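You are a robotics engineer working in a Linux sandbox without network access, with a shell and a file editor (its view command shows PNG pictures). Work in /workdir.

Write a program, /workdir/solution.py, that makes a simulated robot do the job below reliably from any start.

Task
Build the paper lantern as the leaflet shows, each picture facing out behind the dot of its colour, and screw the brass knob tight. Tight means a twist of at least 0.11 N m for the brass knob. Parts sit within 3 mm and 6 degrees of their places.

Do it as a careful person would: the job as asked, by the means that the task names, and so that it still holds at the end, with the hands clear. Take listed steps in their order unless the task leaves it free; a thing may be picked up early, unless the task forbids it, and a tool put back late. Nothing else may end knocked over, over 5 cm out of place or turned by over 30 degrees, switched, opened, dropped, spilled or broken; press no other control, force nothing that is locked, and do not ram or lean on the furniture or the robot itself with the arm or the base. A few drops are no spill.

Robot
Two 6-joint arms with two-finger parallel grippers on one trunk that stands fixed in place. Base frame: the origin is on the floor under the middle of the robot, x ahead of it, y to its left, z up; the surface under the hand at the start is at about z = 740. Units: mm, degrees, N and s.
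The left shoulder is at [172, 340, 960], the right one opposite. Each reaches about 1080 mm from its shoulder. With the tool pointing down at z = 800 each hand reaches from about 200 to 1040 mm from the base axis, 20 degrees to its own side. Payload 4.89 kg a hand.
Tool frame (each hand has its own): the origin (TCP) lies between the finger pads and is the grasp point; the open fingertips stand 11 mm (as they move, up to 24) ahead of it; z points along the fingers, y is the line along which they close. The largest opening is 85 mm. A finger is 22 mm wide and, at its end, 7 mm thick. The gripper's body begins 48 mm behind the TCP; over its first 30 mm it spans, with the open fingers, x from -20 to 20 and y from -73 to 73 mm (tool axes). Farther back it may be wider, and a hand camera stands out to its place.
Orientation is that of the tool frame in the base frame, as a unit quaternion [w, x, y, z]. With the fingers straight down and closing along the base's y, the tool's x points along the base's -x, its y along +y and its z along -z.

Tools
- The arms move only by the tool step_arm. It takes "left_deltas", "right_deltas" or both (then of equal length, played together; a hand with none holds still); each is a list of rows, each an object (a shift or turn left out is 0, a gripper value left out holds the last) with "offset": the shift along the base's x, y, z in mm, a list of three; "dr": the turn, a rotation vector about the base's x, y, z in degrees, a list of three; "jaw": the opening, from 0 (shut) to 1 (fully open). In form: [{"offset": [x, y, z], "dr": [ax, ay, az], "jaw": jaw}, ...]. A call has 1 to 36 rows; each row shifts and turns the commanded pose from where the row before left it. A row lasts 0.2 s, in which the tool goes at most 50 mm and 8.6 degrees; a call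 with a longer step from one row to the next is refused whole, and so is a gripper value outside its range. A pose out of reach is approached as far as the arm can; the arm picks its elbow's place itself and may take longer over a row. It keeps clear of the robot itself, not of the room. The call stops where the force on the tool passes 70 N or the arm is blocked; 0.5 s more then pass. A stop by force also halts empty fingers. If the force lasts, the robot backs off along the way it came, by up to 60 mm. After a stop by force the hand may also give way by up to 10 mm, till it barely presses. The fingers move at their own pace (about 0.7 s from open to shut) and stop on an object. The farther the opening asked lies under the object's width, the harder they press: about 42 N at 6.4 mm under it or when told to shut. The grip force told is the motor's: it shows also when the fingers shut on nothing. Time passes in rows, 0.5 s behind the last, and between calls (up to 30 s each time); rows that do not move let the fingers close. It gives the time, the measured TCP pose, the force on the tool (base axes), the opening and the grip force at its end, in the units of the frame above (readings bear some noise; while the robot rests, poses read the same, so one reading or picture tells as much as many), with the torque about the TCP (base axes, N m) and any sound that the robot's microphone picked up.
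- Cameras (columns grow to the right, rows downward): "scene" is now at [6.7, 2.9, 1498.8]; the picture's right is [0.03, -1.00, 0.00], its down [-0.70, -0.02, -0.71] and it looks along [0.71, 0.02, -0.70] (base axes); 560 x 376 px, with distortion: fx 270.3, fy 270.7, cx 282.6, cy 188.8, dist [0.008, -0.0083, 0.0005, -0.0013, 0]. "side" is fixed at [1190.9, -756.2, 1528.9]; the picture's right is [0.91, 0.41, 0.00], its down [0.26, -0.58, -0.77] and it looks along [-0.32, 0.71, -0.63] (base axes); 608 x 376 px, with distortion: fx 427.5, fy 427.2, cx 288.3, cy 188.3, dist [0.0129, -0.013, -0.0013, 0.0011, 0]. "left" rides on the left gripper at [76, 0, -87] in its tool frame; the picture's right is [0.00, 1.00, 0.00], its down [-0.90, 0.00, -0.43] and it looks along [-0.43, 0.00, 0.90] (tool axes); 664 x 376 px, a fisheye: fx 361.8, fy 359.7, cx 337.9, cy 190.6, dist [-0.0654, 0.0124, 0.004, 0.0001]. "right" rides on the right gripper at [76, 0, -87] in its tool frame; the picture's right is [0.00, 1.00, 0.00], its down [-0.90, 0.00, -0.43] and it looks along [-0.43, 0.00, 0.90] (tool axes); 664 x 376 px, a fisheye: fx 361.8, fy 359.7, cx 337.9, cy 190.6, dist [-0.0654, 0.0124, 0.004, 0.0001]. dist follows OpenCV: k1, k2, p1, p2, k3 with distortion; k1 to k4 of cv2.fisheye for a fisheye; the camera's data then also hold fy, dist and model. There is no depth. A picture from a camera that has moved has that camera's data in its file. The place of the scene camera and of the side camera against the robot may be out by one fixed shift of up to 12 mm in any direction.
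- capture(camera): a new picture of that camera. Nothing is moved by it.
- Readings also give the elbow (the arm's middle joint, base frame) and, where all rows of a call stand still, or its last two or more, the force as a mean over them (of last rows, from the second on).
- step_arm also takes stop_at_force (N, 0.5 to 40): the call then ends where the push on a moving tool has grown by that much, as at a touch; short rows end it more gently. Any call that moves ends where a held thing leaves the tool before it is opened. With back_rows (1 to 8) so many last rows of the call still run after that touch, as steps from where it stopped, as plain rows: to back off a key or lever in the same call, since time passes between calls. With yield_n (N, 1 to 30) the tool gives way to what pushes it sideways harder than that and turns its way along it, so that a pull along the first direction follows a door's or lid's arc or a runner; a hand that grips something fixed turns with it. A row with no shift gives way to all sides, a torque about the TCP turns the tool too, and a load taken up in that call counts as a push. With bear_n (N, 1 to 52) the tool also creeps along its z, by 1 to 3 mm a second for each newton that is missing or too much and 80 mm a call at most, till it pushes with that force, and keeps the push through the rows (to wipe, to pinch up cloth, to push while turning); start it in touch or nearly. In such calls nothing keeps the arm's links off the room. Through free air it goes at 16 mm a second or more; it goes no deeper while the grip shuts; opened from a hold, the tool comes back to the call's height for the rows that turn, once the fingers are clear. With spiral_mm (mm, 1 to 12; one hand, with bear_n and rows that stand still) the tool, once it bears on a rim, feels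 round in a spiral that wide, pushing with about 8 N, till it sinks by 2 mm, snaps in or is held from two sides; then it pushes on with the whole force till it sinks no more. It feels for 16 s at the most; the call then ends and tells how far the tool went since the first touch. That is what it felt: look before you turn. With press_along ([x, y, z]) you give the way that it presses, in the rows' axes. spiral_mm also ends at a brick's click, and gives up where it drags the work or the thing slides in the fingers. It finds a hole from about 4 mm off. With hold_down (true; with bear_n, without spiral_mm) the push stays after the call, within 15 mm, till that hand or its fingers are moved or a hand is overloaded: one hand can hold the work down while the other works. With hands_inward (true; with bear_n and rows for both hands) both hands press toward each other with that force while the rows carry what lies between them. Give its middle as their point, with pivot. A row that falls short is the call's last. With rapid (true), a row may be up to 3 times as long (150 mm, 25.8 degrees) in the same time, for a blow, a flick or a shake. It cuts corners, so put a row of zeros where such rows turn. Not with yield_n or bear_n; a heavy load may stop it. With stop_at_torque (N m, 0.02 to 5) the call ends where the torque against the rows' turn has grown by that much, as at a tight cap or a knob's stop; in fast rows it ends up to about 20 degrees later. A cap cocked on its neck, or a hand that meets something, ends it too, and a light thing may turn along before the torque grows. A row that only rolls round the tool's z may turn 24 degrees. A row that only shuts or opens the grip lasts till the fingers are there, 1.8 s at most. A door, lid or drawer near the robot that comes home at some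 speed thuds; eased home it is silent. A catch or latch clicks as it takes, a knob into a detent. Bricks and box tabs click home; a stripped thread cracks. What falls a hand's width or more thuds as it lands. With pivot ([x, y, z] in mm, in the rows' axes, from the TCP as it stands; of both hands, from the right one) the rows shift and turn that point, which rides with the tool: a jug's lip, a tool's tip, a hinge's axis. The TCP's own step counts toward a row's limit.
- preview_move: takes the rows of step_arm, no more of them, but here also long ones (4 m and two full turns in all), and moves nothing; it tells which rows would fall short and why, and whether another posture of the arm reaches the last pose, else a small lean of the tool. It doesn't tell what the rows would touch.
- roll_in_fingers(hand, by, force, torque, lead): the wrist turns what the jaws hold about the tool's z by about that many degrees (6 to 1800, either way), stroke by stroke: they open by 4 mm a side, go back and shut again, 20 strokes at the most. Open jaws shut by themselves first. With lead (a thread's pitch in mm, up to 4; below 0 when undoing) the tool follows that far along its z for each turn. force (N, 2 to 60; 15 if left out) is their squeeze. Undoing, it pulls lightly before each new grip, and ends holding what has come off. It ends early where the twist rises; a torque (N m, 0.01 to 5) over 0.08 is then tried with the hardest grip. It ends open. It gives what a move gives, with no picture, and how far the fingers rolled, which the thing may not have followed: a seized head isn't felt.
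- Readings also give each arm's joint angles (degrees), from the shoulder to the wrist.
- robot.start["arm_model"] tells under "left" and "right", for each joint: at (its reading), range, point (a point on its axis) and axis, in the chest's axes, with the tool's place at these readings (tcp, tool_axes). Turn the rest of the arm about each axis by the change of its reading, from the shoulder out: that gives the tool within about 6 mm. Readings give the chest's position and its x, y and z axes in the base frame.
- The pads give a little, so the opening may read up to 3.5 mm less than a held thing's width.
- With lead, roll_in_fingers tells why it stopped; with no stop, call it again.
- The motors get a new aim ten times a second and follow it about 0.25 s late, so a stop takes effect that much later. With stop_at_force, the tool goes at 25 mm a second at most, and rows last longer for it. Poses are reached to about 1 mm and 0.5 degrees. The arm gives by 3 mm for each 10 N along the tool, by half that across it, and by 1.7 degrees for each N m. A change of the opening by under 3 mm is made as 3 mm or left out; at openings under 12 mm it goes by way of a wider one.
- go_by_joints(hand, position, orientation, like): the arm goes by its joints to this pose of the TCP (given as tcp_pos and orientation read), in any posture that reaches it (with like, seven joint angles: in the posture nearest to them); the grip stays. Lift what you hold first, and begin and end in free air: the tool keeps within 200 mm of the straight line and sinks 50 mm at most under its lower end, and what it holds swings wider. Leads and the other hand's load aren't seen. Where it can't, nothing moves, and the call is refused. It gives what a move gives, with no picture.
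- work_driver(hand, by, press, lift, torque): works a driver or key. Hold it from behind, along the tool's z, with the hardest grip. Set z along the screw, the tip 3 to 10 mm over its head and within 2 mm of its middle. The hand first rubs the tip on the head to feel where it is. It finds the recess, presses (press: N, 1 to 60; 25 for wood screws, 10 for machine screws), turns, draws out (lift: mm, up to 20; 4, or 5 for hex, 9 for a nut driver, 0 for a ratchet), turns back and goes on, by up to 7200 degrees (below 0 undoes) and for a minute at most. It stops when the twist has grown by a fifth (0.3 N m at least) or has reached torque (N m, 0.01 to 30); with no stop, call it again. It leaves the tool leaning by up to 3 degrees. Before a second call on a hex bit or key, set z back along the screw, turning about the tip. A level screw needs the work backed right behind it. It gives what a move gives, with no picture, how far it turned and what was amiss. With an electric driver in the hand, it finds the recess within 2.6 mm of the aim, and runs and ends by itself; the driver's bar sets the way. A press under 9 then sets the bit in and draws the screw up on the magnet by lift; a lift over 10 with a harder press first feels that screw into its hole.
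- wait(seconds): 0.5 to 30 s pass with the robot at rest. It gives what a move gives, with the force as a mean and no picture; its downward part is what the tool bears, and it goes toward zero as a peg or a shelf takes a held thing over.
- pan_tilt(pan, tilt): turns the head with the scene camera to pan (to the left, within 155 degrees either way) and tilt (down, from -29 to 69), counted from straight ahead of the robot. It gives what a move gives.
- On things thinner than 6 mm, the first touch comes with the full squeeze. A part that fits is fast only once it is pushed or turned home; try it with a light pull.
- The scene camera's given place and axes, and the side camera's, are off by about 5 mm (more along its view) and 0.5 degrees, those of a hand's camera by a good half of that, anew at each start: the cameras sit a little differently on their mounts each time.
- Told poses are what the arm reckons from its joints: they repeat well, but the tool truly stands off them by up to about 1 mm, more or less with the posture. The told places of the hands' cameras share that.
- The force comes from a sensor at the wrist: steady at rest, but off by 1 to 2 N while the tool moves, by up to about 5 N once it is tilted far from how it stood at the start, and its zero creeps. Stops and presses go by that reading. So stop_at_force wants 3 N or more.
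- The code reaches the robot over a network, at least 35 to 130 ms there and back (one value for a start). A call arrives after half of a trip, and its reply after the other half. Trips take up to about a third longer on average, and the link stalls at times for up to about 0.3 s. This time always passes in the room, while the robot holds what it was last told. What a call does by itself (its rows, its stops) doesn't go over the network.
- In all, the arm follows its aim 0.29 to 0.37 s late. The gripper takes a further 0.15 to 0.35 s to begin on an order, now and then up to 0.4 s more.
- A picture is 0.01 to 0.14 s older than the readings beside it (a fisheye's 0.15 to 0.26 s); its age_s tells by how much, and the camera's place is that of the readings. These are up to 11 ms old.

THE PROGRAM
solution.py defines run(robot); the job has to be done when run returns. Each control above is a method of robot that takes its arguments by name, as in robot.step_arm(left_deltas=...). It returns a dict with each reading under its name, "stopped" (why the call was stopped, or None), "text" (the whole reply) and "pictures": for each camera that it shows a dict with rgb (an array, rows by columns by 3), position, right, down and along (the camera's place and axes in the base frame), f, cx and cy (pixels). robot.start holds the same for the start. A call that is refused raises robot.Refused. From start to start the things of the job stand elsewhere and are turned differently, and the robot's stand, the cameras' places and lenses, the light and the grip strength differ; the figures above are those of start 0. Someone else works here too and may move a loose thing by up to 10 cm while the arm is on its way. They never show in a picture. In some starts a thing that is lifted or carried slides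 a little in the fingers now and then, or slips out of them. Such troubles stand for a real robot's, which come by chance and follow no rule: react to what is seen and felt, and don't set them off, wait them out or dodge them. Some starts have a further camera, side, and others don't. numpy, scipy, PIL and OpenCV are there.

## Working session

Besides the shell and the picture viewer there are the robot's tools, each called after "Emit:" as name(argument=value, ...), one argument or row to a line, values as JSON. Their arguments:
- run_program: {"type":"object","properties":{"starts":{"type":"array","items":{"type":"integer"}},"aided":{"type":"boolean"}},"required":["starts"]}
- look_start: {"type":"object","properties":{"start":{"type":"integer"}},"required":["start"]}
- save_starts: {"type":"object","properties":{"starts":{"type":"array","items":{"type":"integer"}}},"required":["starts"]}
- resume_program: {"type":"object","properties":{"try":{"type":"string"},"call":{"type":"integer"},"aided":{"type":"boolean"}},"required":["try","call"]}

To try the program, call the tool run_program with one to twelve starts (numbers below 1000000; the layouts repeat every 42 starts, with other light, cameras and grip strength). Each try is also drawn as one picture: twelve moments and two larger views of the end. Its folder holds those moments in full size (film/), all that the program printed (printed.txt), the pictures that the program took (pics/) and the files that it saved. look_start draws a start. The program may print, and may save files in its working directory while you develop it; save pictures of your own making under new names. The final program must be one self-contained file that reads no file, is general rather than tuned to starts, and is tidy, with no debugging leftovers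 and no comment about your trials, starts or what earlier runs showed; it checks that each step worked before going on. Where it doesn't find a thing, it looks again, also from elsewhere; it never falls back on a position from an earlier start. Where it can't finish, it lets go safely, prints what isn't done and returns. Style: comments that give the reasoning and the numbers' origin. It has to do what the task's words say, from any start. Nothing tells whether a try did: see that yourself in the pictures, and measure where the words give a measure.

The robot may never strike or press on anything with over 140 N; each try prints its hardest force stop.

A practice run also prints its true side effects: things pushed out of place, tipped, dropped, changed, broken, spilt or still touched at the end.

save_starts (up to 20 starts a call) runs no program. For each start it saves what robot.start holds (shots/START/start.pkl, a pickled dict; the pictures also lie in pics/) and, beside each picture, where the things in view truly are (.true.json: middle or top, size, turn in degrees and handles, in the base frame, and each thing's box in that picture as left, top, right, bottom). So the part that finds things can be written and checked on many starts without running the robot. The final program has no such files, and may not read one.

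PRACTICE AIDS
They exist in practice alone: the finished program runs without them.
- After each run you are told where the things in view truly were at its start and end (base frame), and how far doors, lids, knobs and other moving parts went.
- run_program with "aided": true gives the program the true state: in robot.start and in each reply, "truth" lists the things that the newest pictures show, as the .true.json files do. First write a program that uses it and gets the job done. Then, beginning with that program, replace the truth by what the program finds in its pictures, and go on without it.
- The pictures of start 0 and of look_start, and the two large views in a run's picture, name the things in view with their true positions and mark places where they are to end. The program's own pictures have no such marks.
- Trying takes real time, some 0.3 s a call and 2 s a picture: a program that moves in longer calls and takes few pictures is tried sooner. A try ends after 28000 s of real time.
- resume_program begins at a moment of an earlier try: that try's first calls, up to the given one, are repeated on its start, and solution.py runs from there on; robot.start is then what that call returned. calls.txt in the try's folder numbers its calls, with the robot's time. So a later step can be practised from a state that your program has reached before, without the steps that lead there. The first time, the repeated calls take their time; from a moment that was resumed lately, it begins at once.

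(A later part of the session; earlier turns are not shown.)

Emit:
run_program(
  starts=[1192,1193,1194,1195,1196,1197,1198,1199,1200,1201],
)

```text
start 1192: the program ran to its end; ended at 891 s after 377 calls; force stops 0; side effects: none; picture: runs/040_start1192/film.png
truly, at the start (base frame, mm): battery candle middle [433.0, 117.0, 765.0], turned -162.0 degrees; frosted glass chimney middle [961.0, 159.0, 773.0], turned -149.0 degrees; grooved post middle [792.0, 317.0, 812.0], turned 83.0 degrees; grooved post middle [743.0, 323.0, 812.0], turned -7.0 degrees; grooved post middle [693.0, 329.0, 812.0], turned -97.0 degrees; grooved post middle [644.0, 335.0, 812.0], turned -7.0 degrees; yellow ginkgo panel middle [685.0, -405.0, 800.0], turned 87.0 degrees; red maple panel middle [558.0, -445.0, 800.0], turned 88.0 degrees; green bamboo panel middle [679.0, -513.0, 800.0], turned 87.0 degrees; purple violet panel middle [563.0, -337.0, 800.0], turned 88.0 degrees; top frame middle [833.0, -364.0, 745.0], turned -141.0 degrees; lantern lid middle [794.0, 142.0, 757.0], turned 53.0 degrees; brass knob middle [618.0, -89.0, 751.0], turned 22.0 degrees; leaflet middle [397.0, -187.0, 873.0], turned 96.0 degrees; panel holder middle [561.0, -391.0, 754.0], turned 88.0 degrees; panel holder middle [682.0, -459.0, 754.0], turned 87.0 degrees
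truly, at the end (base frame, mm): battery candle middle [749.0, -100.0, 785.0], turned -142.0 degrees; frosted glass chimney middle [750.0, -100.0, 791.0], turned -150.0 degrees; grooved post middle [798.0, -148.0, 812.0], turned 90.0 degrees; grooved post middle [702.0, -148.0, 812.0], turned 0.0 degrees; grooved post middle [798.0, -52.0, 812.0], turned 180.0 degrees; grooved post middle [702.0, -52.0, 812.0], turned -90.0 degrees; yellow ginkgo panel middle [798.0, -100.0, 812.0], turned 90.0 degrees; red maple panel middle [750.0, -52.0, 812.0], turned 179.0 degrees; green bamboo panel middle [702.0, -99.0, 812.0], turned -90.0 degrees; purple violet panel middle [749.0, -148.0, 812.0], turned 0.0 degrees; top frame middle [750.0, -100.0, 874.0], turned -91.0 degrees; lantern lid middle [750.0, -100.0, 889.0], turned 88.0 degrees; brass knob middle [750.0, -100.0, 914.0], turned -53.0 degrees; leaflet middle [397.0, -187.0, 873.0], turned 96.0 degrees; panel holder middle [561.0, -391.0, 754.0], turned 88.0 degrees
The lantern is built and its knob is tight.

start 1193: the program ran to its end; ended at 958 s after 426 calls; force stops 0; side effects: none; picture: runs/040_start1193/film.png
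truly, at the start (base frame, mm): battery candle middle [666.0, -51.0, 765.0], turned -31.0 degrees; frosted glass chimney middle [869.0, 239.0, 773.0], turned 16.0 degrees; grooved post middle [939.0, 348.0, 812.0], turned 82.0 degrees; grooved post middle [889.0, 355.0, 812.0], turned -8.0 degrees; grooved post middle [839.0, 361.0, 812.0], turned -98.0 degrees; grooved post middle [790.0, 368.0, 812.0], turned -8.0 degrees; yellow ginkgo panel middle [742.0, -379.0, 800.0], turned 86.0 degrees; red maple panel middle [661.0, -343.0, 800.0], turned 96.0 degrees; green bamboo panel middle [735.0, -487.0, 800.0], turned 86.0 degrees; purple violet panel middle [650.0, -235.0, 800.0], turned 96.0 degrees; top frame middle [902.0, -239.0, 745.0], turned -23.0 degrees; lantern lid middle [584.0, 157.0, 757.0], turned 134.0 degrees; brass knob middle [736.0, 82.0, 751.0], turned 158.0 degrees; leaflet middle [438.0, -149.0, 873.0], turned 92.0 degrees; panel holder middle [656.0, -289.0, 754.0], turned 96.0 degrees; panel holder middle [739.0, -433.0, 754.0], turned 86.0 degrees
truly, at the end (base frame, mm): battery candle middle [800.0, -50.0, 783.0], turned -31.0 degrees; frosted glass chimney middle [800.0, -51.0, 791.0], turned -5.0 degrees; grooved post middle [848.0, -98.0, 812.0], turned 90.0 degrees; grooved post middle [752.0, -98.0, 812.0], turned -1.0 degrees; grooved post middle [848.0, -2.0, 812.0], turned 180.0 degrees; grooved post middle [752.0, -2.0, 812.0], turned -90.0 degrees; yellow ginkgo panel middle [848.0, -51.0, 812.0], turned 90.0 degrees; red maple panel middle [800.0, -2.0, 812.0], turned 179.0 degrees; green bamboo panel middle [752.0, -50.0, 812.0], turned -91.0 degrees; purple violet panel middle [799.0, -99.0, 812.0], turned 0.0 degrees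; top frame middle [800.0, -50.0, 874.0], turned -1.0 degrees; lantern lid middle [800.0, -50.0, 889.0], turned 88.0 degrees; brass knob middle [800.0, -50.0, 914.0], turned 167.0 degrees; leaflet middle [438.0, -149.0, 873.0], turned 92.0 degrees
Trying again: the red panel has left the fingers.
Trying again: the frame has left the fingers.
The lantern is built and its knob is tight.

start 1194: the program ran to its end; ended at 982 s after 432 calls; force stops 0; side effects: none; picture: runs/040_start1194/film.png
truly, at the start (base frame, mm): battery candle middle [680.0, -82.0, 765.0], turned -160.0 degrees; frosted glass chimney middle [853.0, 271.0, 773.0], turned 59.0 degrees; grooved post middle [850.0, 377.0, 812.0], turned 55.0 degrees; grooved post middle [809.0, 406.0, 812.0], turned -35.0 degrees; grooved post middle [768.0, 435.0, 812.0], turned -125.0 degrees; grooved post middle [728.0, 464.0, 812.0], turned -35.0 degrees; yellow ginkgo panel middle [795.0, -316.0, 800.0], turned 90.0 degrees; red maple panel middle [660.0, -375.0, 800.0], turned 63.0 degrees; green bamboo panel middle [795.0, -424.0, 800.0], turned 90.0 degrees; purple violet panel middle [710.0, -279.0, 800.0], turned 63.0 degrees; top frame middle [1028.0, -196.0, 745.0], turned 134.0 degrees; lantern lid middle [697.0, 180.0, 757.0], turned 95.0 degrees; brass knob middle [789.0, 117.0, 751.0], turned -140.0 degrees; leaflet middle [501.0, 43.0, 873.0], turned 93.0 degrees; panel holder middle [685.0, -327.0, 754.0], turned 63.0 degrees; post holder middle [789.0, 421.0, 749.0], turned 55.0 degrees
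truly, at the end (base frame, mm): battery candle middle [849.0, 0.0, 784.0], turned -140.0 degrees; frosted glass chimney middle [851.0, -1.0, 791.0], turned 20.0 degrees; grooved post middle [898.0, -48.0, 812.0], turned 89.0 degrees; grooved post middle [898.0, 48.0, 812.0], turned 180.0 degrees; grooved post middle [802.0, 48.0, 812.0], turned -91.0 degrees; grooved post middle [802.0, -48.0, 812.0], turned 0.0 degrees; yellow ginkgo panel middle [898.0, -1.0, 812.0], turned 89.0 degrees; red maple panel middle [851.0, 47.0, 812.0], turned 180.0 degrees; green bamboo panel middle [802.0, 0.0, 812.0], turned -91.0 degrees; purple violet panel middle [850.0, -48.0, 812.0], turned 0.0 degrees; top frame middle [850.0, 0.0, 874.0], turned 89.0 degrees; lantern lid middle [850.0, 0.0, 890.0], turned 88.0 degrees; brass knob middle [850.0, 0.0, 914.0], turned 128.0 degrees
The lantern is built and its knob is tight.

start 1195: the program ran to its end; ended at 935 s after 383 calls; force stops 0; side effects: none; picture: runs/040_start1195/film.png
truly, at the start (base frame, mm): battery candle middle [1044.0, 155.0, 765.0], turned 101.0 degrees; frosted glass chimney middle [834.0, 338.0, 773.0], turned -159.0 degrees; grooved post middle [743.0, 358.0, 812.0], turned 119.0 degrees; grooved post middle [700.0, 334.0, 812.0], turned 29.0 degrees; grooved post middle [656.0, 309.0, 812.0], turned -61.0 degrees; grooved post middle [612.0, 285.0, 812.0], turned 29.0 degrees; yellow ginkgo panel middle [743.0, -388.0, 800.0], turned 91.0 degrees; red maple panel middle [675.0, -294.0, 800.0], turned 91.0 degrees; green bamboo panel middle [744.0, -496.0, 800.0], turned 91.0 degrees; purple violet panel middle [673.0, -186.0, 800.0], turned 91.0 degrees; top frame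 middle [921.0, -306.0, 745.0], turned 63.0 degrees; lantern lid middle [650.0, 491.0, 757.0], turned -106.0 degrees; brass knob middle [644.0, 81.0, 751.0], turned -36.0 degrees; panel holder middle [674.0, -240.0, 754.0], turned 91.0 degrees; leaflet middle [461.0, -2.0, 873.0], turned 94.0 degrees; post holder middle [678.0, 322.0, 749.0], turned 119.0 degrees
truly, at the end (base frame, mm): battery candle middle [800.0, -50.0, 783.0], turned 61.0 degrees; frosted glass chimney middle [801.0, -51.0, 791.0], turned 144.0 degrees; grooved post middle [752.0, -2.0, 812.0], turned -90.0 degrees; grooved post middle [752.0, -98.0, 812.0], turned 0.0 degrees; grooved post middle [848.0, -2.0, 812.0], turned 180.0 degrees; grooved post middle [848.0, -98.0, 812.0], turned 90.0 degrees; yellow ginkgo panel middle [848.0, -51.0, 812.0], turned 89.0 degrees; red maple panel middle [801.0, -2.0, 812.0], turned 179.0 degrees; green bamboo panel middle [752.0, -50.0, 812.0], turned -90.0 degrees; purple violet panel middle [799.0, -98.0, 812.0], turned 0.0 degrees; top frame middle [800.0, -50.0, 874.0], turned 89.0 degrees; lantern lid middle [800.0, -50.0, 889.0], turned 178.0 degrees; brass knob middle [800.0, -50.0, 914.0], turned -113.0 degrees
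Trying again: the purple panel has left the fingers.
Trying again: the frame has left the fingers.
The lantern is built and its knob is tight.

start 1196: the program ran to its end; ended at 1057 s after 441 calls; force stops 0; side effects: none; picture: runs/040_start1196/film.png
truly, at the start (base frame, mm): battery candle middle [630.0, -49.0, 765.0], turned -100.0 degrees; frosted glass chimney middle [638.0, 85.0, 773.0], turned 91.0 degrees; grooved post middle [718.0, 386.0, 812.0], turned 108.0 degrees; grooved post middle [670.0, 371.0, 812.0], turned 18.0 degrees; grooved post middle [622.0, 356.0, 812.0], turned -72.0 degrees; grooved post middle [575.0, 341.0, 812.0], turned 18.0 degrees; yellow ginkgo panel middle [703.0, -363.0, 800.0], turned 92.0 degrees; red maple panel middle [604.0, -421.0, 800.0], turned 103.0 degrees; green bamboo panel middle [706.0, -471.0, 800.0], turned 92.0 degrees; purple violet panel middle [580.0, -316.0, 800.0], turned 103.0 degrees; top frame middle [904.0, -325.0, 745.0], turned 125.0 degrees; lantern lid middle [657.0, 218.0, 757.0], turned -104.0 degrees; brass knob middle [767.0, 53.0, 751.0], turned -103.0 degrees; leaflet middle [407.0, -150.0, 873.0], turned 91.0 degrees; post holder middle [646.0, 364.0, 749.0], turned 108.0 degrees; panel holder middle [592.0, -369.0, 754.0], turned 103.0 degrees
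truly, at the end (base frame, mm): battery candle middle [749.0, -51.0, 784.0], turned -100.0 degrees; frosted glass chimney middle [750.0, -51.0, 791.0], turned 90.0 degrees; grooved post middle [798.0, -98.0, 812.0], turned 90.0 degrees; grooved post middle [702.0, -2.0, 812.0], turned -90.0 degrees; grooved post middle [798.0, -2.0, 812.0], turned 180.0 degrees; grooved post middle [702.0, -98.0, 812.0], turned -1.0 degrees; yellow ginkgo panel middle [798.0, -51.0, 812.0], turned 89.0 degrees; red maple panel middle [751.0, -2.0, 812.0], turned 179.0 degrees; green bamboo panel middle [702.0, -50.0, 812.0], turned -90.0 degrees; purple violet panel middle [749.0, -98.0, 812.0], turned 0.0 degrees; top frame middle [750.0, -50.0, 874.0], turned 89.0 degrees; lantern lid middle [750.0, -50.0, 890.0], turned -92.0 degrees; brass knob middle [750.0, -50.0, 914.0], turned 140.0 degrees; leaflet middle [407.0, -150.0, 873.0], turned 91.0 degrees
Trying again: the green panel has left the fingers.
The lantern is built and its knob is tight.

start 1197: the program ran to its end; ended at 881 s after 380 calls; force stops 0; side effects: none; picture: runs/040_start1197/film.png
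truly, at the start (base frame, mm): battery candle middle [879.0, 155.0, 765.0], turned 164.0 degrees; frosted glass chimney middle [619.0, 11.0, 773.0], turned -52.0 degrees; grooved post middle [915.0, 307.0, 812.0], turned 108.0 degrees; grooved post middle [867.0, 291.0, 812.0], turned 18.0 degrees; grooved post middle [820.0, 276.0, 812.0], turned -72.0 degrees; grooved post middle [772.0, 261.0, 812.0], turned 18.0 degrees; yellow ginkgo panel middle [788.0, -466.0, 800.0], turned 87.0 degrees; red maple panel middle [670.0, -434.0, 800.0], turned 89.0 degrees; green bamboo panel middle [781.0, -574.0, 800.0], turned 87.0 degrees; purple violet panel middle [672.0, -326.0, 800.0], turned 89.0 degrees; top frame middle [924.0, -301.0, 745.0], turned -161.0 degrees; lantern lid middle [767.0, 146.0, 757.0], turned 129.0 degrees; brass knob middle [697.0, 44.0, 751.0], turned 136.0 degrees; panel holder middle [671.0, -380.0, 754.0], turned 89.0 degrees; leaflet middle [447.0, -108.0, 873.0], turned 86.0 degrees; panel holder middle [785.0, -520.0, 754.0], turned 87.0 degrees
truly, at the end (base frame, mm): battery candle middle [799.0, -99.0, 784.0], turned 143.0 degrees; frosted glass chimney middle [801.0, -100.0, 791.0], turned -72.0 degrees; grooved post middle [752.0, -52.0, 812.0], turned -90.0 degrees; grooved post middle [752.0, -148.0, 812.0], turned 0.0 degrees; grooved post middle [848.0, -52.0, 812.0], turned 179.0 degrees; grooved post middle [848.0, -148.0, 812.0], turned 90.0 degrees; yellow ginkgo panel middle [848.0, -101.0, 812.0], turned 89.0 degrees; red maple panel middle [801.0, -52.0, 812.0], turned 179.0 degrees; green bamboo panel middle [752.0, -100.0, 812.0], turned -91.0 degrees; purple violet panel middle [800.0, -148.0, 812.0], turned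 -1.0 degrees; top frame middle [800.0, -100.0, 874.0], turned 179.0 degrees; lantern lid middle [800.0, -100.0, 889.0], turned 88.0 degrees; brass knob middle [800.0, -100.0, 914.0], turned -113.0 degrees
The lantern is built and its knob is tight.

start 1198: the program ran to its end; ended at 873 s after 374 calls; force stops 0; side effects: none; picture: runs/040_start1198/film.png
truly, at the start (base frame, mm): battery candle middle [751.0, 468.0, 765.0], turned -134.0 degrees; frosted glass chimney middle [763.0, 148.0, 773.0], turned 114.0 degrees; grooved post middle [849.0, 280.0, 812.0], turned 76.0 degrees; grooved post middle [801.0, 292.0, 812.0], turned -14.0 degrees; grooved post middle [752.0, 305.0, 812.0], turned -104.0 degrees; grooved post middle [704.0, 317.0, 812.0], turned -14.0 degrees; yellow ginkgo panel middle [722.0, -303.0, 800.0], turned 58.0 degrees; red maple panel middle [551.0, -356.0, 800.0], turned 92.0 degrees; green bamboo panel middle [665.0, -395.0, 800.0], turned 58.0 degrees; purple violet panel middle [545.0, -248.0, 800.0], turned 92.0 degrees; top frame middle [738.0, -154.0, 745.0], turned 93.0 degrees; lantern lid middle [469.0, 239.0, 757.0], turned 163.0 degrees; brass knob middle [662.0, 180.0, 751.0], turned 70.0 degrees; leaflet middle [421.0, -138.0, 873.0], turned 92.0 degrees; post holder middle [777.0, 298.0, 749.0], turned 76.0 degrees; panel holder middle [547.0, -302.0, 754.0], turned 92.0 degrees
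truly, at the end (base frame, mm): battery candle middle [749.0, 0.0, 784.0], turned -174.0 degrees; frosted glass chimney middle [751.0, -1.0, 791.0], turned 114.0 degrees; grooved post middle [798.0, -48.0, 812.0], turned 90.0 degrees; grooved post middle [702.0, 48.0, 812.0], turned -90.0 degrees; grooved post middle [798.0, 48.0, 812.0], turned 179.0 degrees; grooved post middle [702.0, -48.0, 812.0], turned -1.0 degrees; yellow ginkgo panel middle [798.0, 0.0, 812.0], turned 89.0 degrees; red maple panel middle [751.0, 48.0, 812.0], turned 179.0 degrees; green bamboo panel middle [702.0, 1.0, 812.0], turned -91.0 degrees; purple violet panel middle [749.0, -48.0, 812.0], turned -1.0 degrees; top frame middle [750.0, 0.0, 874.0], turned 89.0 degrees; lantern lid middle [750.0, 0.0, 890.0], turned 178.0 degrees; brass knob middle [750.0, 0.0, 914.0], turned 129.0 degrees; leaflet middle [421.0, -138.0, 873.0], turned 92.0 degrees
The lantern is built and its knob is tight.

start 1199: the program ran to its end; ended at 966 s after 420 calls; force stops 0; side effects: none; picture: runs/040_start1199/film.png
truly, at the start (base frame, mm): battery candle middle [926.0, 298.0, 765.0], turned -16.0 degrees; frosted glass chimney middle [873.0, 169.0, 773.0], turned 96.0 degrees; grooved post middle [859.0, 488.0, 812.0], turned 72.0 degrees; grooved post middle [812.0, 504.0, 812.0], turned -18.0 degrees; grooved post middle [764.0, 520.0, 812.0], turned -108.0 degrees; grooved post middle [717.0, 535.0, 812.0], turned -18.0 degrees; yellow ginkgo panel middle [778.0, -322.0, 800.0], turned 121.0 degrees; red maple panel middle [668.0, -275.0, 800.0], turned 93.0 degrees; green bamboo panel middle [833.0, -415.0, 800.0], turned 121.0 degrees; purple violet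 panel middle [663.0, -167.0, 800.0], turned 93.0 degrees; top frame middle [872.0, -139.0, 745.0], turned -140.0 degrees; lantern lid middle [723.0, 228.0, 757.0], turned 93.0 degrees; brass knob middle [865.0, 251.0, 751.0], turned 130.0 degrees; panel holder middle [665.0, -221.0, 754.0], turned 93.0 degrees; leaflet middle [457.0, 11.0, 873.0], turned 83.0 degrees; post holder middle [788.0, 512.0, 749.0], turned 72.0 degrees
truly, at the end (base frame, mm): battery candle middle [799.0, 50.0, 784.0], turned -35.0 degrees; frosted glass chimney middle [801.0, 50.0, 791.0], turned 76.0 degrees; grooved post middle [848.0, 2.0, 812.0], turned 90.0 degrees; grooved post middle [848.0, 98.0, 812.0], turned 180.0 degrees; grooved post middle [752.0, 98.0, 812.0], turned -90.0 degrees; grooved post middle [752.0, 2.0, 812.0], turned 0.0 degrees; yellow ginkgo panel middle [848.0, 49.0, 812.0], turned 89.0 degrees; red maple panel middle [801.0, 98.0, 812.0], turned 180.0 degrees; green bamboo panel middle [752.0, 50.0, 812.0], turned -90.0 degrees; purple violet panel middle [800.0, 2.0, 812.0], turned 0.0 degrees; top frame middle [800.0, 50.0, 874.0], turned 179.0 degrees; lantern lid middle [800.0, 50.0, 889.0], turned 88.0 degrees; brass knob middle [800.0, 50.0, 914.0], turned -88.0 degrees
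Trying again: the knob has left the fingers.
The lantern is built and its knob is tight.

start 1200: the program ran to its end; ended at 894 s after 381 calls; force stops 0; side effects: none; picture: runs/040_start1200/film.png
truly, at the start (base frame, mm): battery candle middle [531.0, -139.0, 765.0], turned -100.0 degrees; frosted glass chimney middle [844.0, 20.0, 773.0], turned 111.0 degrees; grooved post middle [814.0, 372.0, 812.0], turned 116.0 degrees; grooved post middle [769.0, 350.0, 812.0], turned 26.0 degrees; grooved post middle [724.0, 328.0, 812.0], turned -64.0 degrees; grooved post middle [679.0, 306.0, 812.0], turned 26.0 degrees; yellow ginkgo panel middle [633.0, -395.0, 800.0], turned 75.0 degrees; red maple panel middle [443.0, -403.0, 800.0], turned 59.0 degrees; green bamboo panel middle [605.0, -499.0, 800.0], turned 75.0 degrees; purple violet panel middle [498.0, -310.0, 800.0], turned 59.0 degrees; top frame middle [916.0, -330.0, 745.0], turned 26.0 degrees; lantern lid middle [573.0, 278.0, 757.0], turned 114.0 degrees; brass knob middle [719.0, 71.0, 751.0], turned -34.0 degrees; panel holder middle [619.0, -447.0, 754.0], turned 75.0 degrees; leaflet middle [365.0, -6.0, 873.0], turned 87.0 degrees; panel holder middle [470.0, -357.0, 754.0], turned 59.0 degrees
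truly, at the end (base frame, mm): battery candle middle [699.0, -50.0, 784.0], turned -80.0 degrees; frosted glass chimney middle [701.0, -50.0, 791.0], turned 112.0 degrees; grooved post middle [748.0, -98.0, 812.0], turned 90.0 degrees; grooved post middle [652.0, -2.0, 812.0], turned -90.0 degrees; grooved post middle [748.0, -2.0, 812.0], turned 179.0 degrees; grooved post middle [652.0, -98.0, 812.0], turned -1.0 degrees; yellow ginkgo panel middle [748.0, -51.0, 812.0], turned 89.0 degrees; red maple panel middle [701.0, -2.0, 812.0], turned 179.0 degrees; green bamboo panel middle [652.0, -50.0, 812.0], turned -91.0 degrees; purple violet panel middle [699.0, -98.0, 812.0], turned -1.0 degrees; top frame middle [700.0, -50.0, 873.0], turned -1.0 degrees; lantern lid middle [700.0, -50.0, 889.0], turned 88.0 degrees; brass knob middle [700.0, -50.0, 914.0], turned -113.0 degrees; panel holder middle [470.0, -356.0, 754.0], turned 60.0 degrees
The lantern is built and its knob is tight.

start 1201: the program ran to its end; ended at 915 s after 389 calls; force stops 0; side effects: none; picture: runs/040_start1201/film.png
truly, at the start (base frame, mm): battery candle middle [655.0, -170.0, 765.0], turned -136.0 degrees; frosted glass chimney middle [840.0, 149.0, 773.0], turned 86.0 degrees; grooved post middle [803.0, 406.0, 812.0], turned 88.0 degrees; grooved post middle [753.0, 408.0, 812.0], turned -2.0 degrees; grooved post middle [703.0, 410.0, 812.0], turned -92.0 degrees; grooved post middle [653.0, 412.0, 812.0], turned -2.0 degrees; yellow ginkgo panel middle [756.0, -351.0, 800.0], turned 97.0 degrees; red maple panel middle [544.0, -396.0, 800.0], turned 59.0 degrees; green bamboo panel middle [770.0, -458.0, 800.0], turned 97.0 degrees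; purple violet panel middle [599.0, -303.0, 800.0], turned 59.0 degrees; top frame middle [895.0, -321.0, 745.0], turned -88.0 degrees; lantern lid middle [755.0, 244.0, 757.0], turned -169.0 degrees; brass knob middle [678.0, 62.0, 751.0], turned 136.0 degrees; leaflet middle [457.0, 41.0, 873.0], turned 82.0 degrees; panel holder middle [572.0, -349.0, 754.0], turned 59.0 degrees; panel holder middle [763.0, -405.0, 754.0], turned 97.0 degrees
truly, at the end (base frame, mm): battery candle middle [799.0, -51.0, 784.0], turned -136.0 degrees; frosted glass chimney middle [801.0, -50.0, 791.0], turned 66.0 degrees; grooved post middle [848.0, -98.0, 812.0], turned 90.0 degrees; grooved post middle [752.0, -2.0, 812.0], turned -90.0 degrees; grooved post middle [848.0, -2.0, 812.0], turned 180.0 degrees; grooved post middle [752.0, -98.0, 812.0], turned 0.0 degrees; yellow ginkgo panel middle [848.0, -51.0, 812.0], turned 90.0 degrees; red maple panel middle [801.0, -2.0, 812.0], turned 180.0 degrees; green bamboo panel middle [752.0, -50.0, 812.0], turned -91.0 degrees; purple violet panel middle [800.0, -98.0, 812.0], turned -1.0 degrees; top frame middle [800.0, -50.0, 874.0], turned -91.0 degrees; lantern lid middle [800.0, -50.0, 889.0], turned 178.0 degrees; brass knob middle [800.0, -50.0, 914.0], turned -151.0 degrees
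The lantern is built and its knob is tight.
```

```bash
cd /workdir && cmp solution.py dev/solution_040.py && echo same && wc -l solution.py && python3 -m py_compile solution.py && echo compiles && grep -nE "open\(|imwrite|pickle|np\.load|np\.save|truth|import " solution.py; grep -niE "trial|start [0-9]|earlier run|debug|TODO|practice" solution.py; sed -n 1,80p solution.py
```

```text
same
2187 solution.py
compiles
10:import collections
11:import contextlib
12:import functools
13:import itertools
15:import cv2
16:import numpy as np
17:from scipy import ndimage, optimize
18:from scipy.spatial.transform import Rotation
"""Builds the paper lantern in the order of its leaflet and screws the brass knob tight.

Things are found by their colours in the pictures of the hand cameras and then measured by
fitting their edges. The fixed base serves to calibrate both cameras and, while a part is put
in, to correct the arm's told pose. Each part is looked at before it is taken, measured again
in the fingers, felt into its place with a light touch and looked at once more when it stands.
A part that has been moved or has slipped out is searched for and taken anew.
"""

import collections
import contextlib
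import functools
import itertools

import cv2
import numpy as np
from scipy import ndimage, optimize
from scipy.spatial.transform import Rotation

# ----------------------------------------------------------------------------
# Poses: 4 x 4 matrices in the base frame, mm and degrees
# ----------------------------------------------------------------------------

UP = np.array([0.0, 0.0, 1.0])


def shift(x=0.0, y=0.0, z=0.0):
    T = np.eye(4)
    T[:3, 3] = x, y, z
    return T


def turn(x=0.0, y=0.0, z=0.0):
    """The turn with this rotation vector."""
    T = np.eye(4)
    T[:3, :3] = Rotation.from_rotvec([x, y, z], degrees=True).as_matrix()
    return T


def inv(T):
    return np.linalg.inv(T)


def apply(T, points):
    return np.asarray(points, float) @ T[:3, :3].T + T[:3, 3]


def unit(v):
    return v / (np.linalg.norm(v, axis=-1, keepdims=True) + 1e-12)


def rotvec(T):
    return Rotation.from_matrix(T[:3, :3]).as_rotvec(degrees=True)


def yaw_of(T):
    return np.degrees(np.arctan2(T[1, 0], T[0, 0]))


def tilt_of(T):
    return np.degrees(np.arccos(np.clip(T[2, 2], -1, 1)))


def standing(x, y, z, yaw=0.0):
    return shift(x, y, z) @ turn(z=yaw)


def yawed(T, angle):
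    """The pose turned about the upright line through its origin."""
    return standing(*T[:3, 3], angle) @ shift(*-T[:3, 3]) @ T


def fingers_down(heading=0.0, lean=0.0):
    """Tool turn with the camera behind the fingers as seen along the heading.

    A positive lean swings the fingertips forward along the heading; the line
    along which the fingers close stays level."""
    return turn(z=heading) @ turn(y=180.0 - lean)
```

Emit:
run_program(
  starts=[1202,1203,1204,1205,1206,1207,1208,1209,1210,1211],
)

```text
start 1202: the program ran to its end; ended at 906 s after 382 calls; force stops 0; side effects: none; picture: runs/041_start1202/film.png
truly, at the start (base frame, mm): battery candle middle [717.0, 183.0, 765.0], turned -57.0 degrees; frosted glass chimney middle [982.0, 82.0, 773.0], turned -133.0 degrees; grooved post middle [874.0, 535.0, 812.0], turned 111.0 degrees; grooved post middle [827.0, 518.0, 812.0], turned 21.0 degrees; grooved post middle [780.0, 500.0, 812.0], turned -69.0 degrees; grooved post middle [733.0, 482.0, 812.0], turned 21.0 degrees; yellow ginkgo panel middle [902.0, -299.0, 800.0], turned 72.0 degrees; red maple panel middle [674.0, -328.0, 800.0], turned 99.0 degrees; green bamboo panel middle [868.0, -401.0, 800.0], turned 72.0 degrees; purple violet panel middle [657.0, -221.0, 800.0], turned 99.0 degrees; top frame middle [856.0, -143.0, 745.0], turned 12.0 degrees; lantern lid middle [539.0, 351.0, 757.0], turned 115.0 degrees; brass knob middle [941.0, 202.0, 751.0], turned 119.0 degrees; panel holder middle [666.0, -275.0, 754.0], turned 99.0 degrees; leaflet middle [491.0, 47.0, 873.0], turned 94.0 degrees; panel holder middle [885.0, -350.0, 754.0], turned 72.0 degrees
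truly, at the end (base frame, mm): battery candle middle [849.0, 50.0, 784.0], turned -77.0 degrees; frosted glass chimney middle [850.0, 49.0, 791.0], turned -133.0 degrees; grooved post middle [898.0, 2.0, 812.0], turned 90.0 degrees; grooved post middle [802.0, 98.0, 812.0], turned -91.0 degrees; grooved post middle [898.0, 98.0, 812.0], turned 180.0 degrees; grooved post middle [802.0, 2.0, 812.0], turned 0.0 degrees; yellow ginkgo panel middle [898.0, 49.0, 812.0], turned 90.0 degrees; red maple panel middle [850.0, 98.0, 812.0], turned 179.0 degrees; green bamboo panel middle [802.0, 50.0, 812.0], turned -91.0 degrees; purple violet panel middle [849.0, 2.0, 812.0], turned -1.0 degrees; top frame middle [850.0, 50.0, 874.0], turned -1.0 degrees; lantern lid middle [850.0, 50.0, 889.0], turned 88.0 degrees; brass knob middle [850.0, 50.0, 914.0], turned 129.0 degrees
Trying again: the lid is not where it was.
The lantern is built and its knob is tight.

start 1203: the program ran to its end; ended at 888 s after 378 calls; force stops 0; side effects: none; picture: runs/041_start1203/film.png
truly, at the start (base frame, mm): battery candle middle [532.0, 282.0, 765.0], turned -157.0 degrees; frosted glass chimney middle [988.0, 208.0, 773.0], turned -36.0 degrees; grooved post middle [968.0, 509.0, 812.0], turned 83.0 degrees; grooved post middle [919.0, 515.0, 812.0], turned -7.0 degrees; grooved post middle [869.0, 521.0, 812.0], turned -97.0 degrees; grooved post middle [819.0, 527.0, 812.0], turned -7.0 degrees; yellow ginkgo panel middle [792.0, -281.0, 800.0], turned 94.0 degrees; red maple panel middle [720.0, -222.0, 800.0], turned 94.0 degrees; green bamboo panel middle [800.0, -389.0, 800.0], turned 94.0 degrees; purple violet panel middle [712.0,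 -115.0, 800.0], turned 94.0 degrees; top frame middle [960.0, -182.0, 745.0], turned 136.0 degrees; lantern lid middle [707.0, 259.0, 757.0], turned 48.0 degrees; brass knob middle [695.0, 54.0, 751.0], turned -76.0 degrees; leaflet middle [522.0, 5.0, 873.0], turned 94.0 degrees; panel holder middle [716.0, -168.0, 754.0], turned 94.0 degrees; post holder middle [894.0, 518.0, 749.0], turned 83.0 degrees
truly, at the end (base frame, mm): battery candle middle [849.0, 50.0, 784.0], turned -116.0 degrees; frosted glass chimney middle [851.0, 50.0, 791.0], turned -36.0 degrees; grooved post middle [898.0, 2.0, 812.0], turned 90.0 degrees; grooved post middle [802.0, 2.0, 812.0], turned 0.0 degrees; grooved post middle [898.0, 98.0, 812.0], turned 180.0 degrees; grooved post middle [802.0, 98.0, 812.0], turned -90.0 degrees; yellow ginkgo panel middle [898.0, 49.0, 812.0], turned 89.0 degrees; red maple panel middle [851.0, 98.0, 812.0], turned 180.0 degrees; green bamboo panel middle [802.0, 50.0, 812.0], turned -91.0 degrees; purple violet panel middle [849.0, 2.0, 812.0], turned 0.0 degrees; top frame middle [850.0, 50.0, 874.0], turned 179.0 degrees; lantern lid middle [850.0, 50.0, 890.0], turned 88.0 degrees; brass knob middle [850.0, 50.0, 914.0], turned 128.0 degrees
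The lantern is built and its knob is tight.

start 1204: the program ran to its end; ended at 824 s after 360 calls; force stops 0; side effects: none; picture: runs/041_start1204/film.png
truly, at the start (base frame, mm): battery candle middle [597.0, 345.0, 765.0], turned 133.0 degrees; frosted glass chimney middle [636.0, 28.0, 773.0], turned -99.0 degrees; grooved post middle [831.0, 292.0, 812.0], turned 63.0 degrees; grooved post middle [786.0, 315.0, 812.0], turned -27.0 degrees; grooved post middle [742.0, 338.0, 812.0], turned -117.0 degrees; grooved post middle [697.0, 360.0, 812.0], turned -27.0 degrees; yellow ginkgo panel middle [733.0, -317.0, 800.0], turned 93.0 degrees; red maple panel middle [641.0, -363.0, 800.0], turned 81.0 degrees; green bamboo panel middle [738.0, -424.0, 800.0], turned 93.0 degrees; purple violet panel middle [659.0, -256.0, 800.0], turned 81.0 degrees; top frame middle [907.0, -203.0, 745.0], turned -132.0 degrees; lantern lid middle [959.0, 117.0, 757.0], turned 147.0 degrees; brass knob middle [775.0, 218.0, 751.0], turned 120.0 degrees; panel holder middle [650.0, -310.0, 754.0], turned 81.0 degrees; post holder middle [764.0, 326.0, 749.0], turned 63.0 degrees; panel holder middle [736.0, -370.0, 754.0], turned 93.0 degrees
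truly, at the end (base frame, mm): battery candle middle [799.0, 0.0, 785.0], turned 113.0 degrees; frosted glass chimney middle [800.0, 0.0, 791.0], turned -98.0 degrees; grooved post middle [848.0, -48.0, 812.0], turned 90.0 degrees; grooved post middle [752.0, 48.0, 812.0], turned -91.0 degrees; grooved post middle [848.0, 48.0, 812.0], turned 179.0 degrees; grooved post middle [752.0, -48.0, 812.0], turned 0.0 degrees; yellow ginkgo panel middle [848.0, -1.0, 812.0], turned 89.0 degrees; red maple panel middle [801.0, 48.0, 812.0], turned 179.0 degrees; green bamboo panel middle [752.0, 0.0, 812.0], turned -91.0 degrees; purple violet panel middle [799.0, -48.0, 812.0], turned -1.0 degrees; top frame middle [800.0, 0.0, 873.0], turned 179.0 degrees; lantern lid middle [800.0, 0.0, 889.0], turned 178.0 degrees; brass knob middle [800.0, 0.0, 914.0], turned 128.0 degrees
The lantern is built and its knob is tight.

start 1205: the program ran to its end; ended at 946 s after 415 calls; force stops 0; side effects: none; picture: runs/041_start1205/film.png
truly, at the start (base frame, mm): battery candle middle [749.0, 243.0, 765.0], turned 82.0 degrees; frosted glass chimney middle [1012.0, 3.0, 773.0], turned -101.0 degrees; grooved post middle [959.0, 453.0, 812.0], turned 115.0 degrees; grooved post middle [913.0, 432.0, 812.0], turned 25.0 degrees; grooved post middle [868.0, 410.0, 812.0], turned -65.0 degrees; grooved post middle [823.0, 389.0, 812.0], turned 25.0 degrees; yellow ginkgo panel middle [801.0, -291.0, 800.0], turned 92.0 degrees; red maple panel middle [723.0, -374.0, 800.0], turned 92.0 degrees; green bamboo panel middle [803.0, -399.0, 800.0], turned 92.0 degrees; purple violet panel middle [720.0, -266.0, 800.0], turned 92.0 degrees; top frame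 middle [971.0, -221.0, 745.0], turned 175.0 degrees; lantern lid middle [973.0, 153.0, 757.0], turned -34.0 degrees; brass knob middle [698.0, -80.0, 751.0], turned 116.0 degrees; panel holder middle [722.0, -320.0, 754.0], turned 92.0 degrees; leaflet middle [494.0, -87.0, 873.0], turned 91.0 degrees; panel holder middle [802.0, -345.0, 754.0], turned 92.0 degrees
truly, at the end (base frame, mm): battery candle middle [849.0, -50.0, 784.0], turned 64.0 degrees; frosted glass chimney middle [851.0, -50.0, 791.0], turned -81.0 degrees; grooved post middle [898.0, -98.0, 812.0], turned 90.0 degrees; grooved post middle [802.0, -2.0, 812.0], turned -90.0 degrees; grooved post middle [898.0, -2.0, 812.0], turned 180.0 degrees; grooved post middle [802.0, -98.0, 812.0], turned 0.0 degrees; yellow ginkgo panel middle [898.0, -51.0, 812.0], turned 89.0 degrees; red maple panel middle [850.0, -2.0, 812.0], turned 180.0 degrees; green bamboo panel middle [802.0, -50.0, 812.0], turned -91.0 degrees; purple violet panel middle [849.0, -98.0, 812.0], turned -1.0 degrees; top frame middle [850.0, -50.0, 873.0], turned 89.0 degrees; lantern lid middle [850.0, -50.0, 889.0], turned -2.0 degrees; brass knob middle [850.0, -50.0, 914.0], turned 129.0 degrees
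Trying again: the candle is not where it was.
The lantern is built and its knob is tight.

start 1206: the program ran to its end; ended at 964 s after 416 calls; force stops 0; side effects: none; picture: runs/041_start1206/film.png
truly, at the start (base frame, mm): battery candle middle [602.0, 161.0, 765.0], turned -124.0 degrees; frosted glass chimney middle [834.0, 287.0, 773.0], turned -9.0 degrees; grooved post middle [923.0, 363.0, 812.0], turned 70.0 degrees; grooved post middle [876.0, 380.0, 812.0], turned -20.0 degrees; grooved post middle [829.0, 398.0, 812.0], turned -110.0 degrees; grooved post middle [783.0, 415.0, 812.0], turned -20.0 degrees; yellow ginkgo panel middle [696.0, -297.0, 800.0], turned 92.0 degrees; red maple panel middle [609.0, -345.0, 800.0], turned 105.0 degrees; green bamboo panel middle [699.0, -405.0, 800.0], turned 92.0 degrees; purple violet panel middle [581.0, -241.0, 800.0], turned 105.0 degrees; top frame middle [1004.0, -271.0, 745.0], turned -91.0 degrees; lantern lid middle [800.0, 576.0, 757.0], turned 3.0 degrees; brass knob middle [847.0, 170.0, 751.0], turned -21.0 degrees; panel holder middle [595.0, -293.0, 754.0], turned 105.0 degrees; panel holder middle [697.0, -351.0, 754.0], turned 92.0 degrees; post holder middle [853.0, 389.0, 749.0], turned 70.0 degrees
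truly, at the end (base frame, mm): battery candle middle [800.0, 0.0, 784.0], turned -149.0 degrees; frosted glass chimney middle [801.0, -1.0, 791.0], turned -49.0 degrees; grooved post middle [848.0, -48.0, 812.0], turned 90.0 degrees; grooved post middle [752.0, 48.0, 812.0], turned -90.0 degrees; grooved post middle [848.0, 47.0, 812.0], turned 180.0 degrees; grooved post middle [752.0, -48.0, 812.0], turned -1.0 degrees; yellow ginkgo panel middle [848.0, -1.0, 812.0], turned 89.0 degrees; red maple panel middle [801.0, 48.0, 812.0], turned 179.0 degrees; green bamboo panel middle [752.0, 1.0, 812.0], turned -91.0 degrees; purple violet panel middle [799.0, -48.0, 812.0], turned -1.0 degrees; top frame middle [800.0, 0.0, 874.0], turned -91.0 degrees; lantern lid middle [800.0, 0.0, 890.0], turned -92.0 degrees; brass knob middle [800.0, 0.0, 914.0], turned 127.0 degrees
Trying again: the lid is not where it was.
Trying again: the lid has left the fingers.
The lantern is built and its knob is tight.

start 1207: the program ran to its end; ended at 1354 s after 725 calls; force stops 0; side effects: none; picture: runs/041_start1207/film.png
truly, at the start (base frame, mm): battery candle middle [781.0, -144.0, 765.0], turned 100.0 degrees; frosted glass chimney middle [729.0, 288.0, 773.0], turned -104.0 degrees; grooved post middle [918.0, 483.0, 812.0], turned 97.0 degrees; grooved post middle [869.0, 476.0, 812.0], turned 7.0 degrees; grooved post middle [819.0, 470.0, 812.0], turned -83.0 degrees; grooved post middle [770.0, 463.0, 812.0], turned 7.0 degrees; yellow ginkgo panel middle [897.0, -272.0, 800.0], turned 113.0 degrees; red maple panel middle [663.0, -222.0, 800.0], turned 74.0 degrees; green bamboo panel middle [939.0, -371.0, 800.0], turned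 113.0 degrees; purple violet panel middle [692.0, -118.0, 800.0], turned 74.0 degrees; top frame middle [707.0, 22.0, 745.0], turned 4.0 degrees; lantern lid middle [492.0, 401.0, 757.0], turned -5.0 degrees; brass knob middle [896.0, 217.0, 751.0], turned -84.0 degrees; leaflet middle [500.0, -48.0, 873.0], turned 92.0 degrees; panel holder middle [677.0, -170.0, 754.0], turned 74.0 degrees; iron lantern base middle [850.0, 0.0, 753.0], turned 90.0 degrees
truly, at the end (base frame, mm): battery candle middle [850.0, 0.0, 783.0], turned 20.0 degrees; frosted glass chimney middle [851.0, -1.0, 791.0], turned -125.0 degrees; grooved post middle [898.0, -48.0, 812.0], turned 89.0 degrees; grooved post middle [802.0, 48.0, 812.0], turned -91.0 degrees; grooved post middle [898.0, 47.0, 812.0], turned 180.0 degrees; grooved post middle [802.0, -48.0, 812.0], turned -1.0 degrees; yellow ginkgo panel middle [898.0, -1.0, 812.0], turned 89.0 degrees; red maple panel middle [851.0, 48.0, 812.0], turned 179.0 degrees; green bamboo panel middle [802.0, 1.0, 812.0], turned -91.0 degrees; purple violet panel middle [850.0, -48.0, 812.0], turned -1.0 degrees; top frame middle [850.0, 0.0, 874.0], turned -1.0 degrees; lantern lid middle [850.0, 0.0, 890.0], turned -2.0 degrees; brass knob middle [850.0, 0.0, 914.0], turned 121.0 degrees
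The lantern is built and its knob is tight.

start 1208: the program ran to its end; ended at 1215 s after 576 calls; force stops 0; side effects: none; picture: runs/041_start1208/film.png
truly, at the start (base frame, mm): battery candle middle [924.0, 205.0, 765.0], turned 174.0 degrees; frosted glass chimney middle [681.0, 235.0, 773.0], turned 159.0 degrees; grooved post middle [884.0, 403.0, 812.0], turned 104.0 degrees; grooved post middle [836.0, 391.0, 812.0], turned 14.0 degrees; grooved post middle [787.0, 378.0, 812.0], turned -76.0 degrees; grooved post middle [739.0, 366.0, 812.0], turned 14.0 degrees; yellow ginkgo panel middle [846.0, -366.0, 800.0], turned 103.0 degrees; red maple panel middle [708.0, -239.0, 800.0], turned 86.0 degrees; green bamboo panel middle [870.0, -472.0, 800.0], turned 103.0 degrees; purple violet panel middle [715.0, -131.0, 800.0], turned 86.0 degrees; top frame middle [863.0, -202.0, 745.0], turned 91.0 degrees; lantern lid middle [699.0, 125.0, 757.0], turned -121.0 degrees; brass knob middle [915.0, 109.0, 751.0], turned 87.0 degrees; panel holder middle [711.0, -185.0, 754.0], turned 86.0 degrees; leaflet middle [503.0, 5.0, 873.0], turned 85.0 degrees; panel holder middle [858.0, -419.0, 754.0], turned 103.0 degrees
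truly, at the end (base frame, mm): battery candle middle [849.0, 0.0, 783.0], turned 153.0 degrees; frosted glass chimney middle [851.0, -1.0, 791.0], turned 158.0 degrees; grooved post middle [898.0, -48.0, 812.0], turned 89.0 degrees; grooved post middle [802.0, 48.0, 812.0], turned -90.0 degrees; grooved post middle [898.0, 48.0, 812.0], turned 180.0 degrees; grooved post middle [802.0, -48.0, 812.0], turned 0.0 degrees; yellow ginkgo panel middle [898.0, -1.0, 812.0], turned 89.0 degrees; red maple panel middle [851.0, 48.0, 812.0], turned 179.0 degrees; green bamboo panel middle [802.0, 1.0, 812.0], turned -91.0 degrees; purple violet panel middle [850.0, -48.0, 812.0], turned -1.0 degrees; top frame middle [850.0, 0.0, 873.0], turned 89.0 degrees; lantern lid middle [850.0, 0.0, 889.0], turned 178.0 degrees; brass knob middle [850.0, 0.0, 914.0], turned 128.0 degrees
The lantern is built and its knob is tight.

start 1209: the program ran to its end; ended at 897 s after 392 calls; force stops 0; side effects: none; picture: runs/041_start1209/film.png
truly, at the start (base frame, mm): battery candle middle [677.0, -190.0, 765.0], turned 159.0 degrees; frosted glass chimney middle [651.0, 198.0, 773.0], turned 34.0 degrees; grooved post middle [881.0, 338.0, 812.0], turned 71.0 degrees; grooved post middle [834.0, 354.0, 812.0], turned -19.0 degrees; grooved post middle [787.0, 371.0, 812.0], turned -109.0 degrees; grooved post middle [740.0, 387.0, 812.0], turned -19.0 degrees; yellow ginkgo panel middle [719.0, -326.0, 800.0], turned 84.0 degrees; red maple panel middle [588.0, -415.0, 800.0], turned 77.0 degrees; green bamboo panel middle [708.0, -434.0, 800.0], turned 84.0 degrees; purple violet panel middle [613.0, -309.0, 800.0], turned 77.0 degrees; top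 frame middle [886.0, -231.0, 745.0], turned -43.0 degrees; lantern lid middle [796.0, 215.0, 757.0], turned -38.0 degrees; brass knob middle [881.0, 71.0, 751.0], turned 133.0 degrees; panel holder middle [601.0, -362.0, 754.0], turned 77.0 degrees; panel holder middle [714.0, -380.0, 754.0], turned 84.0 degrees; leaflet middle [435.0, -144.0, 873.0], turned 89.0 degrees
truly, at the end (base frame, mm): battery candle middle [799.0, -50.0, 784.0], turned 178.0 degrees; frosted glass chimney middle [800.0, -50.0, 791.0], turned 14.0 degrees; grooved post middle [848.0, -98.0, 812.0], turned 90.0 degrees; grooved post middle [752.0, -98.0, 812.0], turned 0.0 degrees; grooved post middle [848.0, -2.0, 812.0], turned 180.0 degrees; grooved post middle [752.0, -2.0, 812.0], turned -90.0 degrees; yellow ginkgo panel middle [848.0, -51.0, 812.0], turned 89.0 degrees; red maple panel middle [801.0, -2.0, 812.0], turned 179.0 degrees; green bamboo panel middle [752.0, -50.0, 812.0], turned -91.0 degrees; purple violet panel middle [799.0, -98.0, 812.0], turned -1.0 degrees; top frame middle [800.0, -50.0, 874.0], turned -1.0 degrees; lantern lid middle [800.0, -50.0, 890.0], turned -2.0 degrees; brass knob middle [800.0, -50.0, 914.0], turned -149.0 degrees; leaflet middle [435.0, -144.0, 873.0], turned 89.0 degrees
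Trying again: the candle is not where it was.
The lantern is built and its knob is tight.

start 1210: the program ran to its end; ended at 922 s after 387 calls; force stops 0; side effects: none; picture: runs/041_start1210/film.png
truly, at the start (base frame, mm): battery candle middle [888.0, 285.0, 765.0], turned 170.0 degrees; frosted glass chimney middle [815.0, 140.0, 773.0], turned 32.0 degrees; grooved post middle [711.0, 395.0, 812.0], turned 123.0 degrees; grooved post middle [669.0, 368.0, 812.0], turned 33.0 degrees; grooved post middle [627.0, 341.0, 812.0], turned -57.0 degrees; grooved post middle [585.0, 314.0, 812.0], turned 33.0 degrees; yellow ginkgo panel middle [783.0, -415.0, 800.0], turned 64.0 degrees; red maple panel middle [548.0, -351.0, 800.0], turned 94.0 degrees; green bamboo panel middle [735.0, -511.0, 800.0], turned 64.0 degrees; purple violet panel middle [540.0, -243.0, 800.0], turned 94.0 degrees; top frame middle [891.0, -203.0, 745.0], turned -75.0 degrees; lantern lid middle [537.0, 13.0, 757.0], turned -35.0 degrees; brass knob middle [671.0, 58.0, 751.0], turned -153.0 degrees; panel holder middle [544.0, -297.0, 754.0], turned 94.0 degrees; post holder middle [648.0, 354.0, 749.0], turned 123.0 degrees; iron lantern base middle [700.0, -100.0, 753.0], turned 90.0 degrees
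truly, at the end (base frame, mm): battery candle middle [700.0, -100.0, 783.0], turned 151.0 degrees; frosted glass chimney middle [701.0, -100.0, 791.0], turned 32.0 degrees; grooved post middle [748.0, -148.0, 812.0], turned 89.0 degrees; grooved post middle [652.0, -52.0, 812.0], turned -91.0 degrees; grooved post middle [748.0, -52.0, 812.0], turned 180.0 degrees; grooved post middle [652.0, -148.0, 812.0], turned 0.0 degrees; yellow ginkgo panel middle [748.0, -101.0, 812.0], turned 89.0 degrees; red maple panel middle [700.0, -52.0, 812.0], turned 179.0 degrees; green bamboo panel middle [652.0, -99.0, 812.0], turned -91.0 degrees; purple violet panel middle [699.0, -148.0, 812.0], turned -1.0 degrees; top frame middle [700.0, -100.0, 874.0], turned -91.0 degrees; lantern lid middle [700.0, -100.0, 889.0], turned -2.0 degrees; brass knob middle [700.0, -100.0, 914.0], turned 137.0 degrees; leaflet middle [304.0, -174.0, 873.0], turned 102.0 degrees
The lantern is built and its knob is tight.

start 1211: the program ran to its end; ended at 1512 s after 766 calls; force stops 0; side effects: none; picture: runs/041_start1211/film.png
truly, at the start (base frame, mm): battery candle middle [1044.0, -96.0, 765.0], turned -14.0 degrees; frosted glass chimney middle [650.0, 390.0, 773.0], turned -78.0 degrees; grooved post middle [1010.0, 431.0, 812.0], turned 102.0 degrees; grooved post middle [961.0, 421.0, 812.0], turned 12.0 degrees; grooved post middle [912.0, 410.0, 812.0], turned -78.0 degrees; grooved post middle [863.0, 400.0, 812.0], turned 12.0 degrees; yellow ginkgo panel middle [851.0, -415.0, 800.0], turned 114.0 degrees; red maple panel middle [719.0, -437.0, 800.0], turned 95.0 degrees; green bamboo panel middle [896.0, -514.0, 800.0], turned 114.0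 degrees; purple violet panel middle [710.0, -329.0, 800.0], turned 95.0 degrees; top frame middle [946.0, -257.0, 745.0], turned 91.0 degrees; lantern lid middle [815.0, 221.0, 757.0], turned -100.0 degrees; brass knob middle [842.0, 102.0, 751.0], turned -164.0 degrees; leaflet middle [559.0, -102.0, 873.0], turned 93.0 degrees; panel holder middle [715.0, -383.0, 754.0], turned 95.0 degrees; iron lantern base middle [900.0, -50.0, 753.0], turned 90.0 degrees
truly, at the end (base frame, mm): battery candle middle [900.0, -50.0, 783.0], turned 20.0 degrees; frosted glass chimney middle [900.0, -50.0, 791.0], turned -118.0 degrees; grooved post middle [948.0, -98.0, 812.0], turned 89.0 degrees; grooved post middle [852.0, -2.0, 812.0], turned -91.0 degrees; grooved post middle [948.0, -2.0, 812.0], turned 179.0 degrees; grooved post middle [852.0, -98.0, 812.0], turned 0.0 degrees; yellow ginkgo panel middle [948.0, -51.0, 812.0], turned 89.0 degrees; red maple panel middle [900.0, -2.0, 812.0], turned 179.0 degrees; green bamboo panel middle [852.0, -49.0, 812.0], turned -91.0 degrees; purple violet panel middle [899.0, -98.0, 812.0], turned -1.0 degrees; top frame middle [900.0, -50.0, 874.0], turned 89.0 degrees; lantern lid middle [900.0, -50.0, 890.0], turned -92.0 degrees; brass knob middle [900.0, -50.0, 914.0], turned 128.0 degrees
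Trying again: the lid is not where it was.
The lantern is built and its knob is tight.
```

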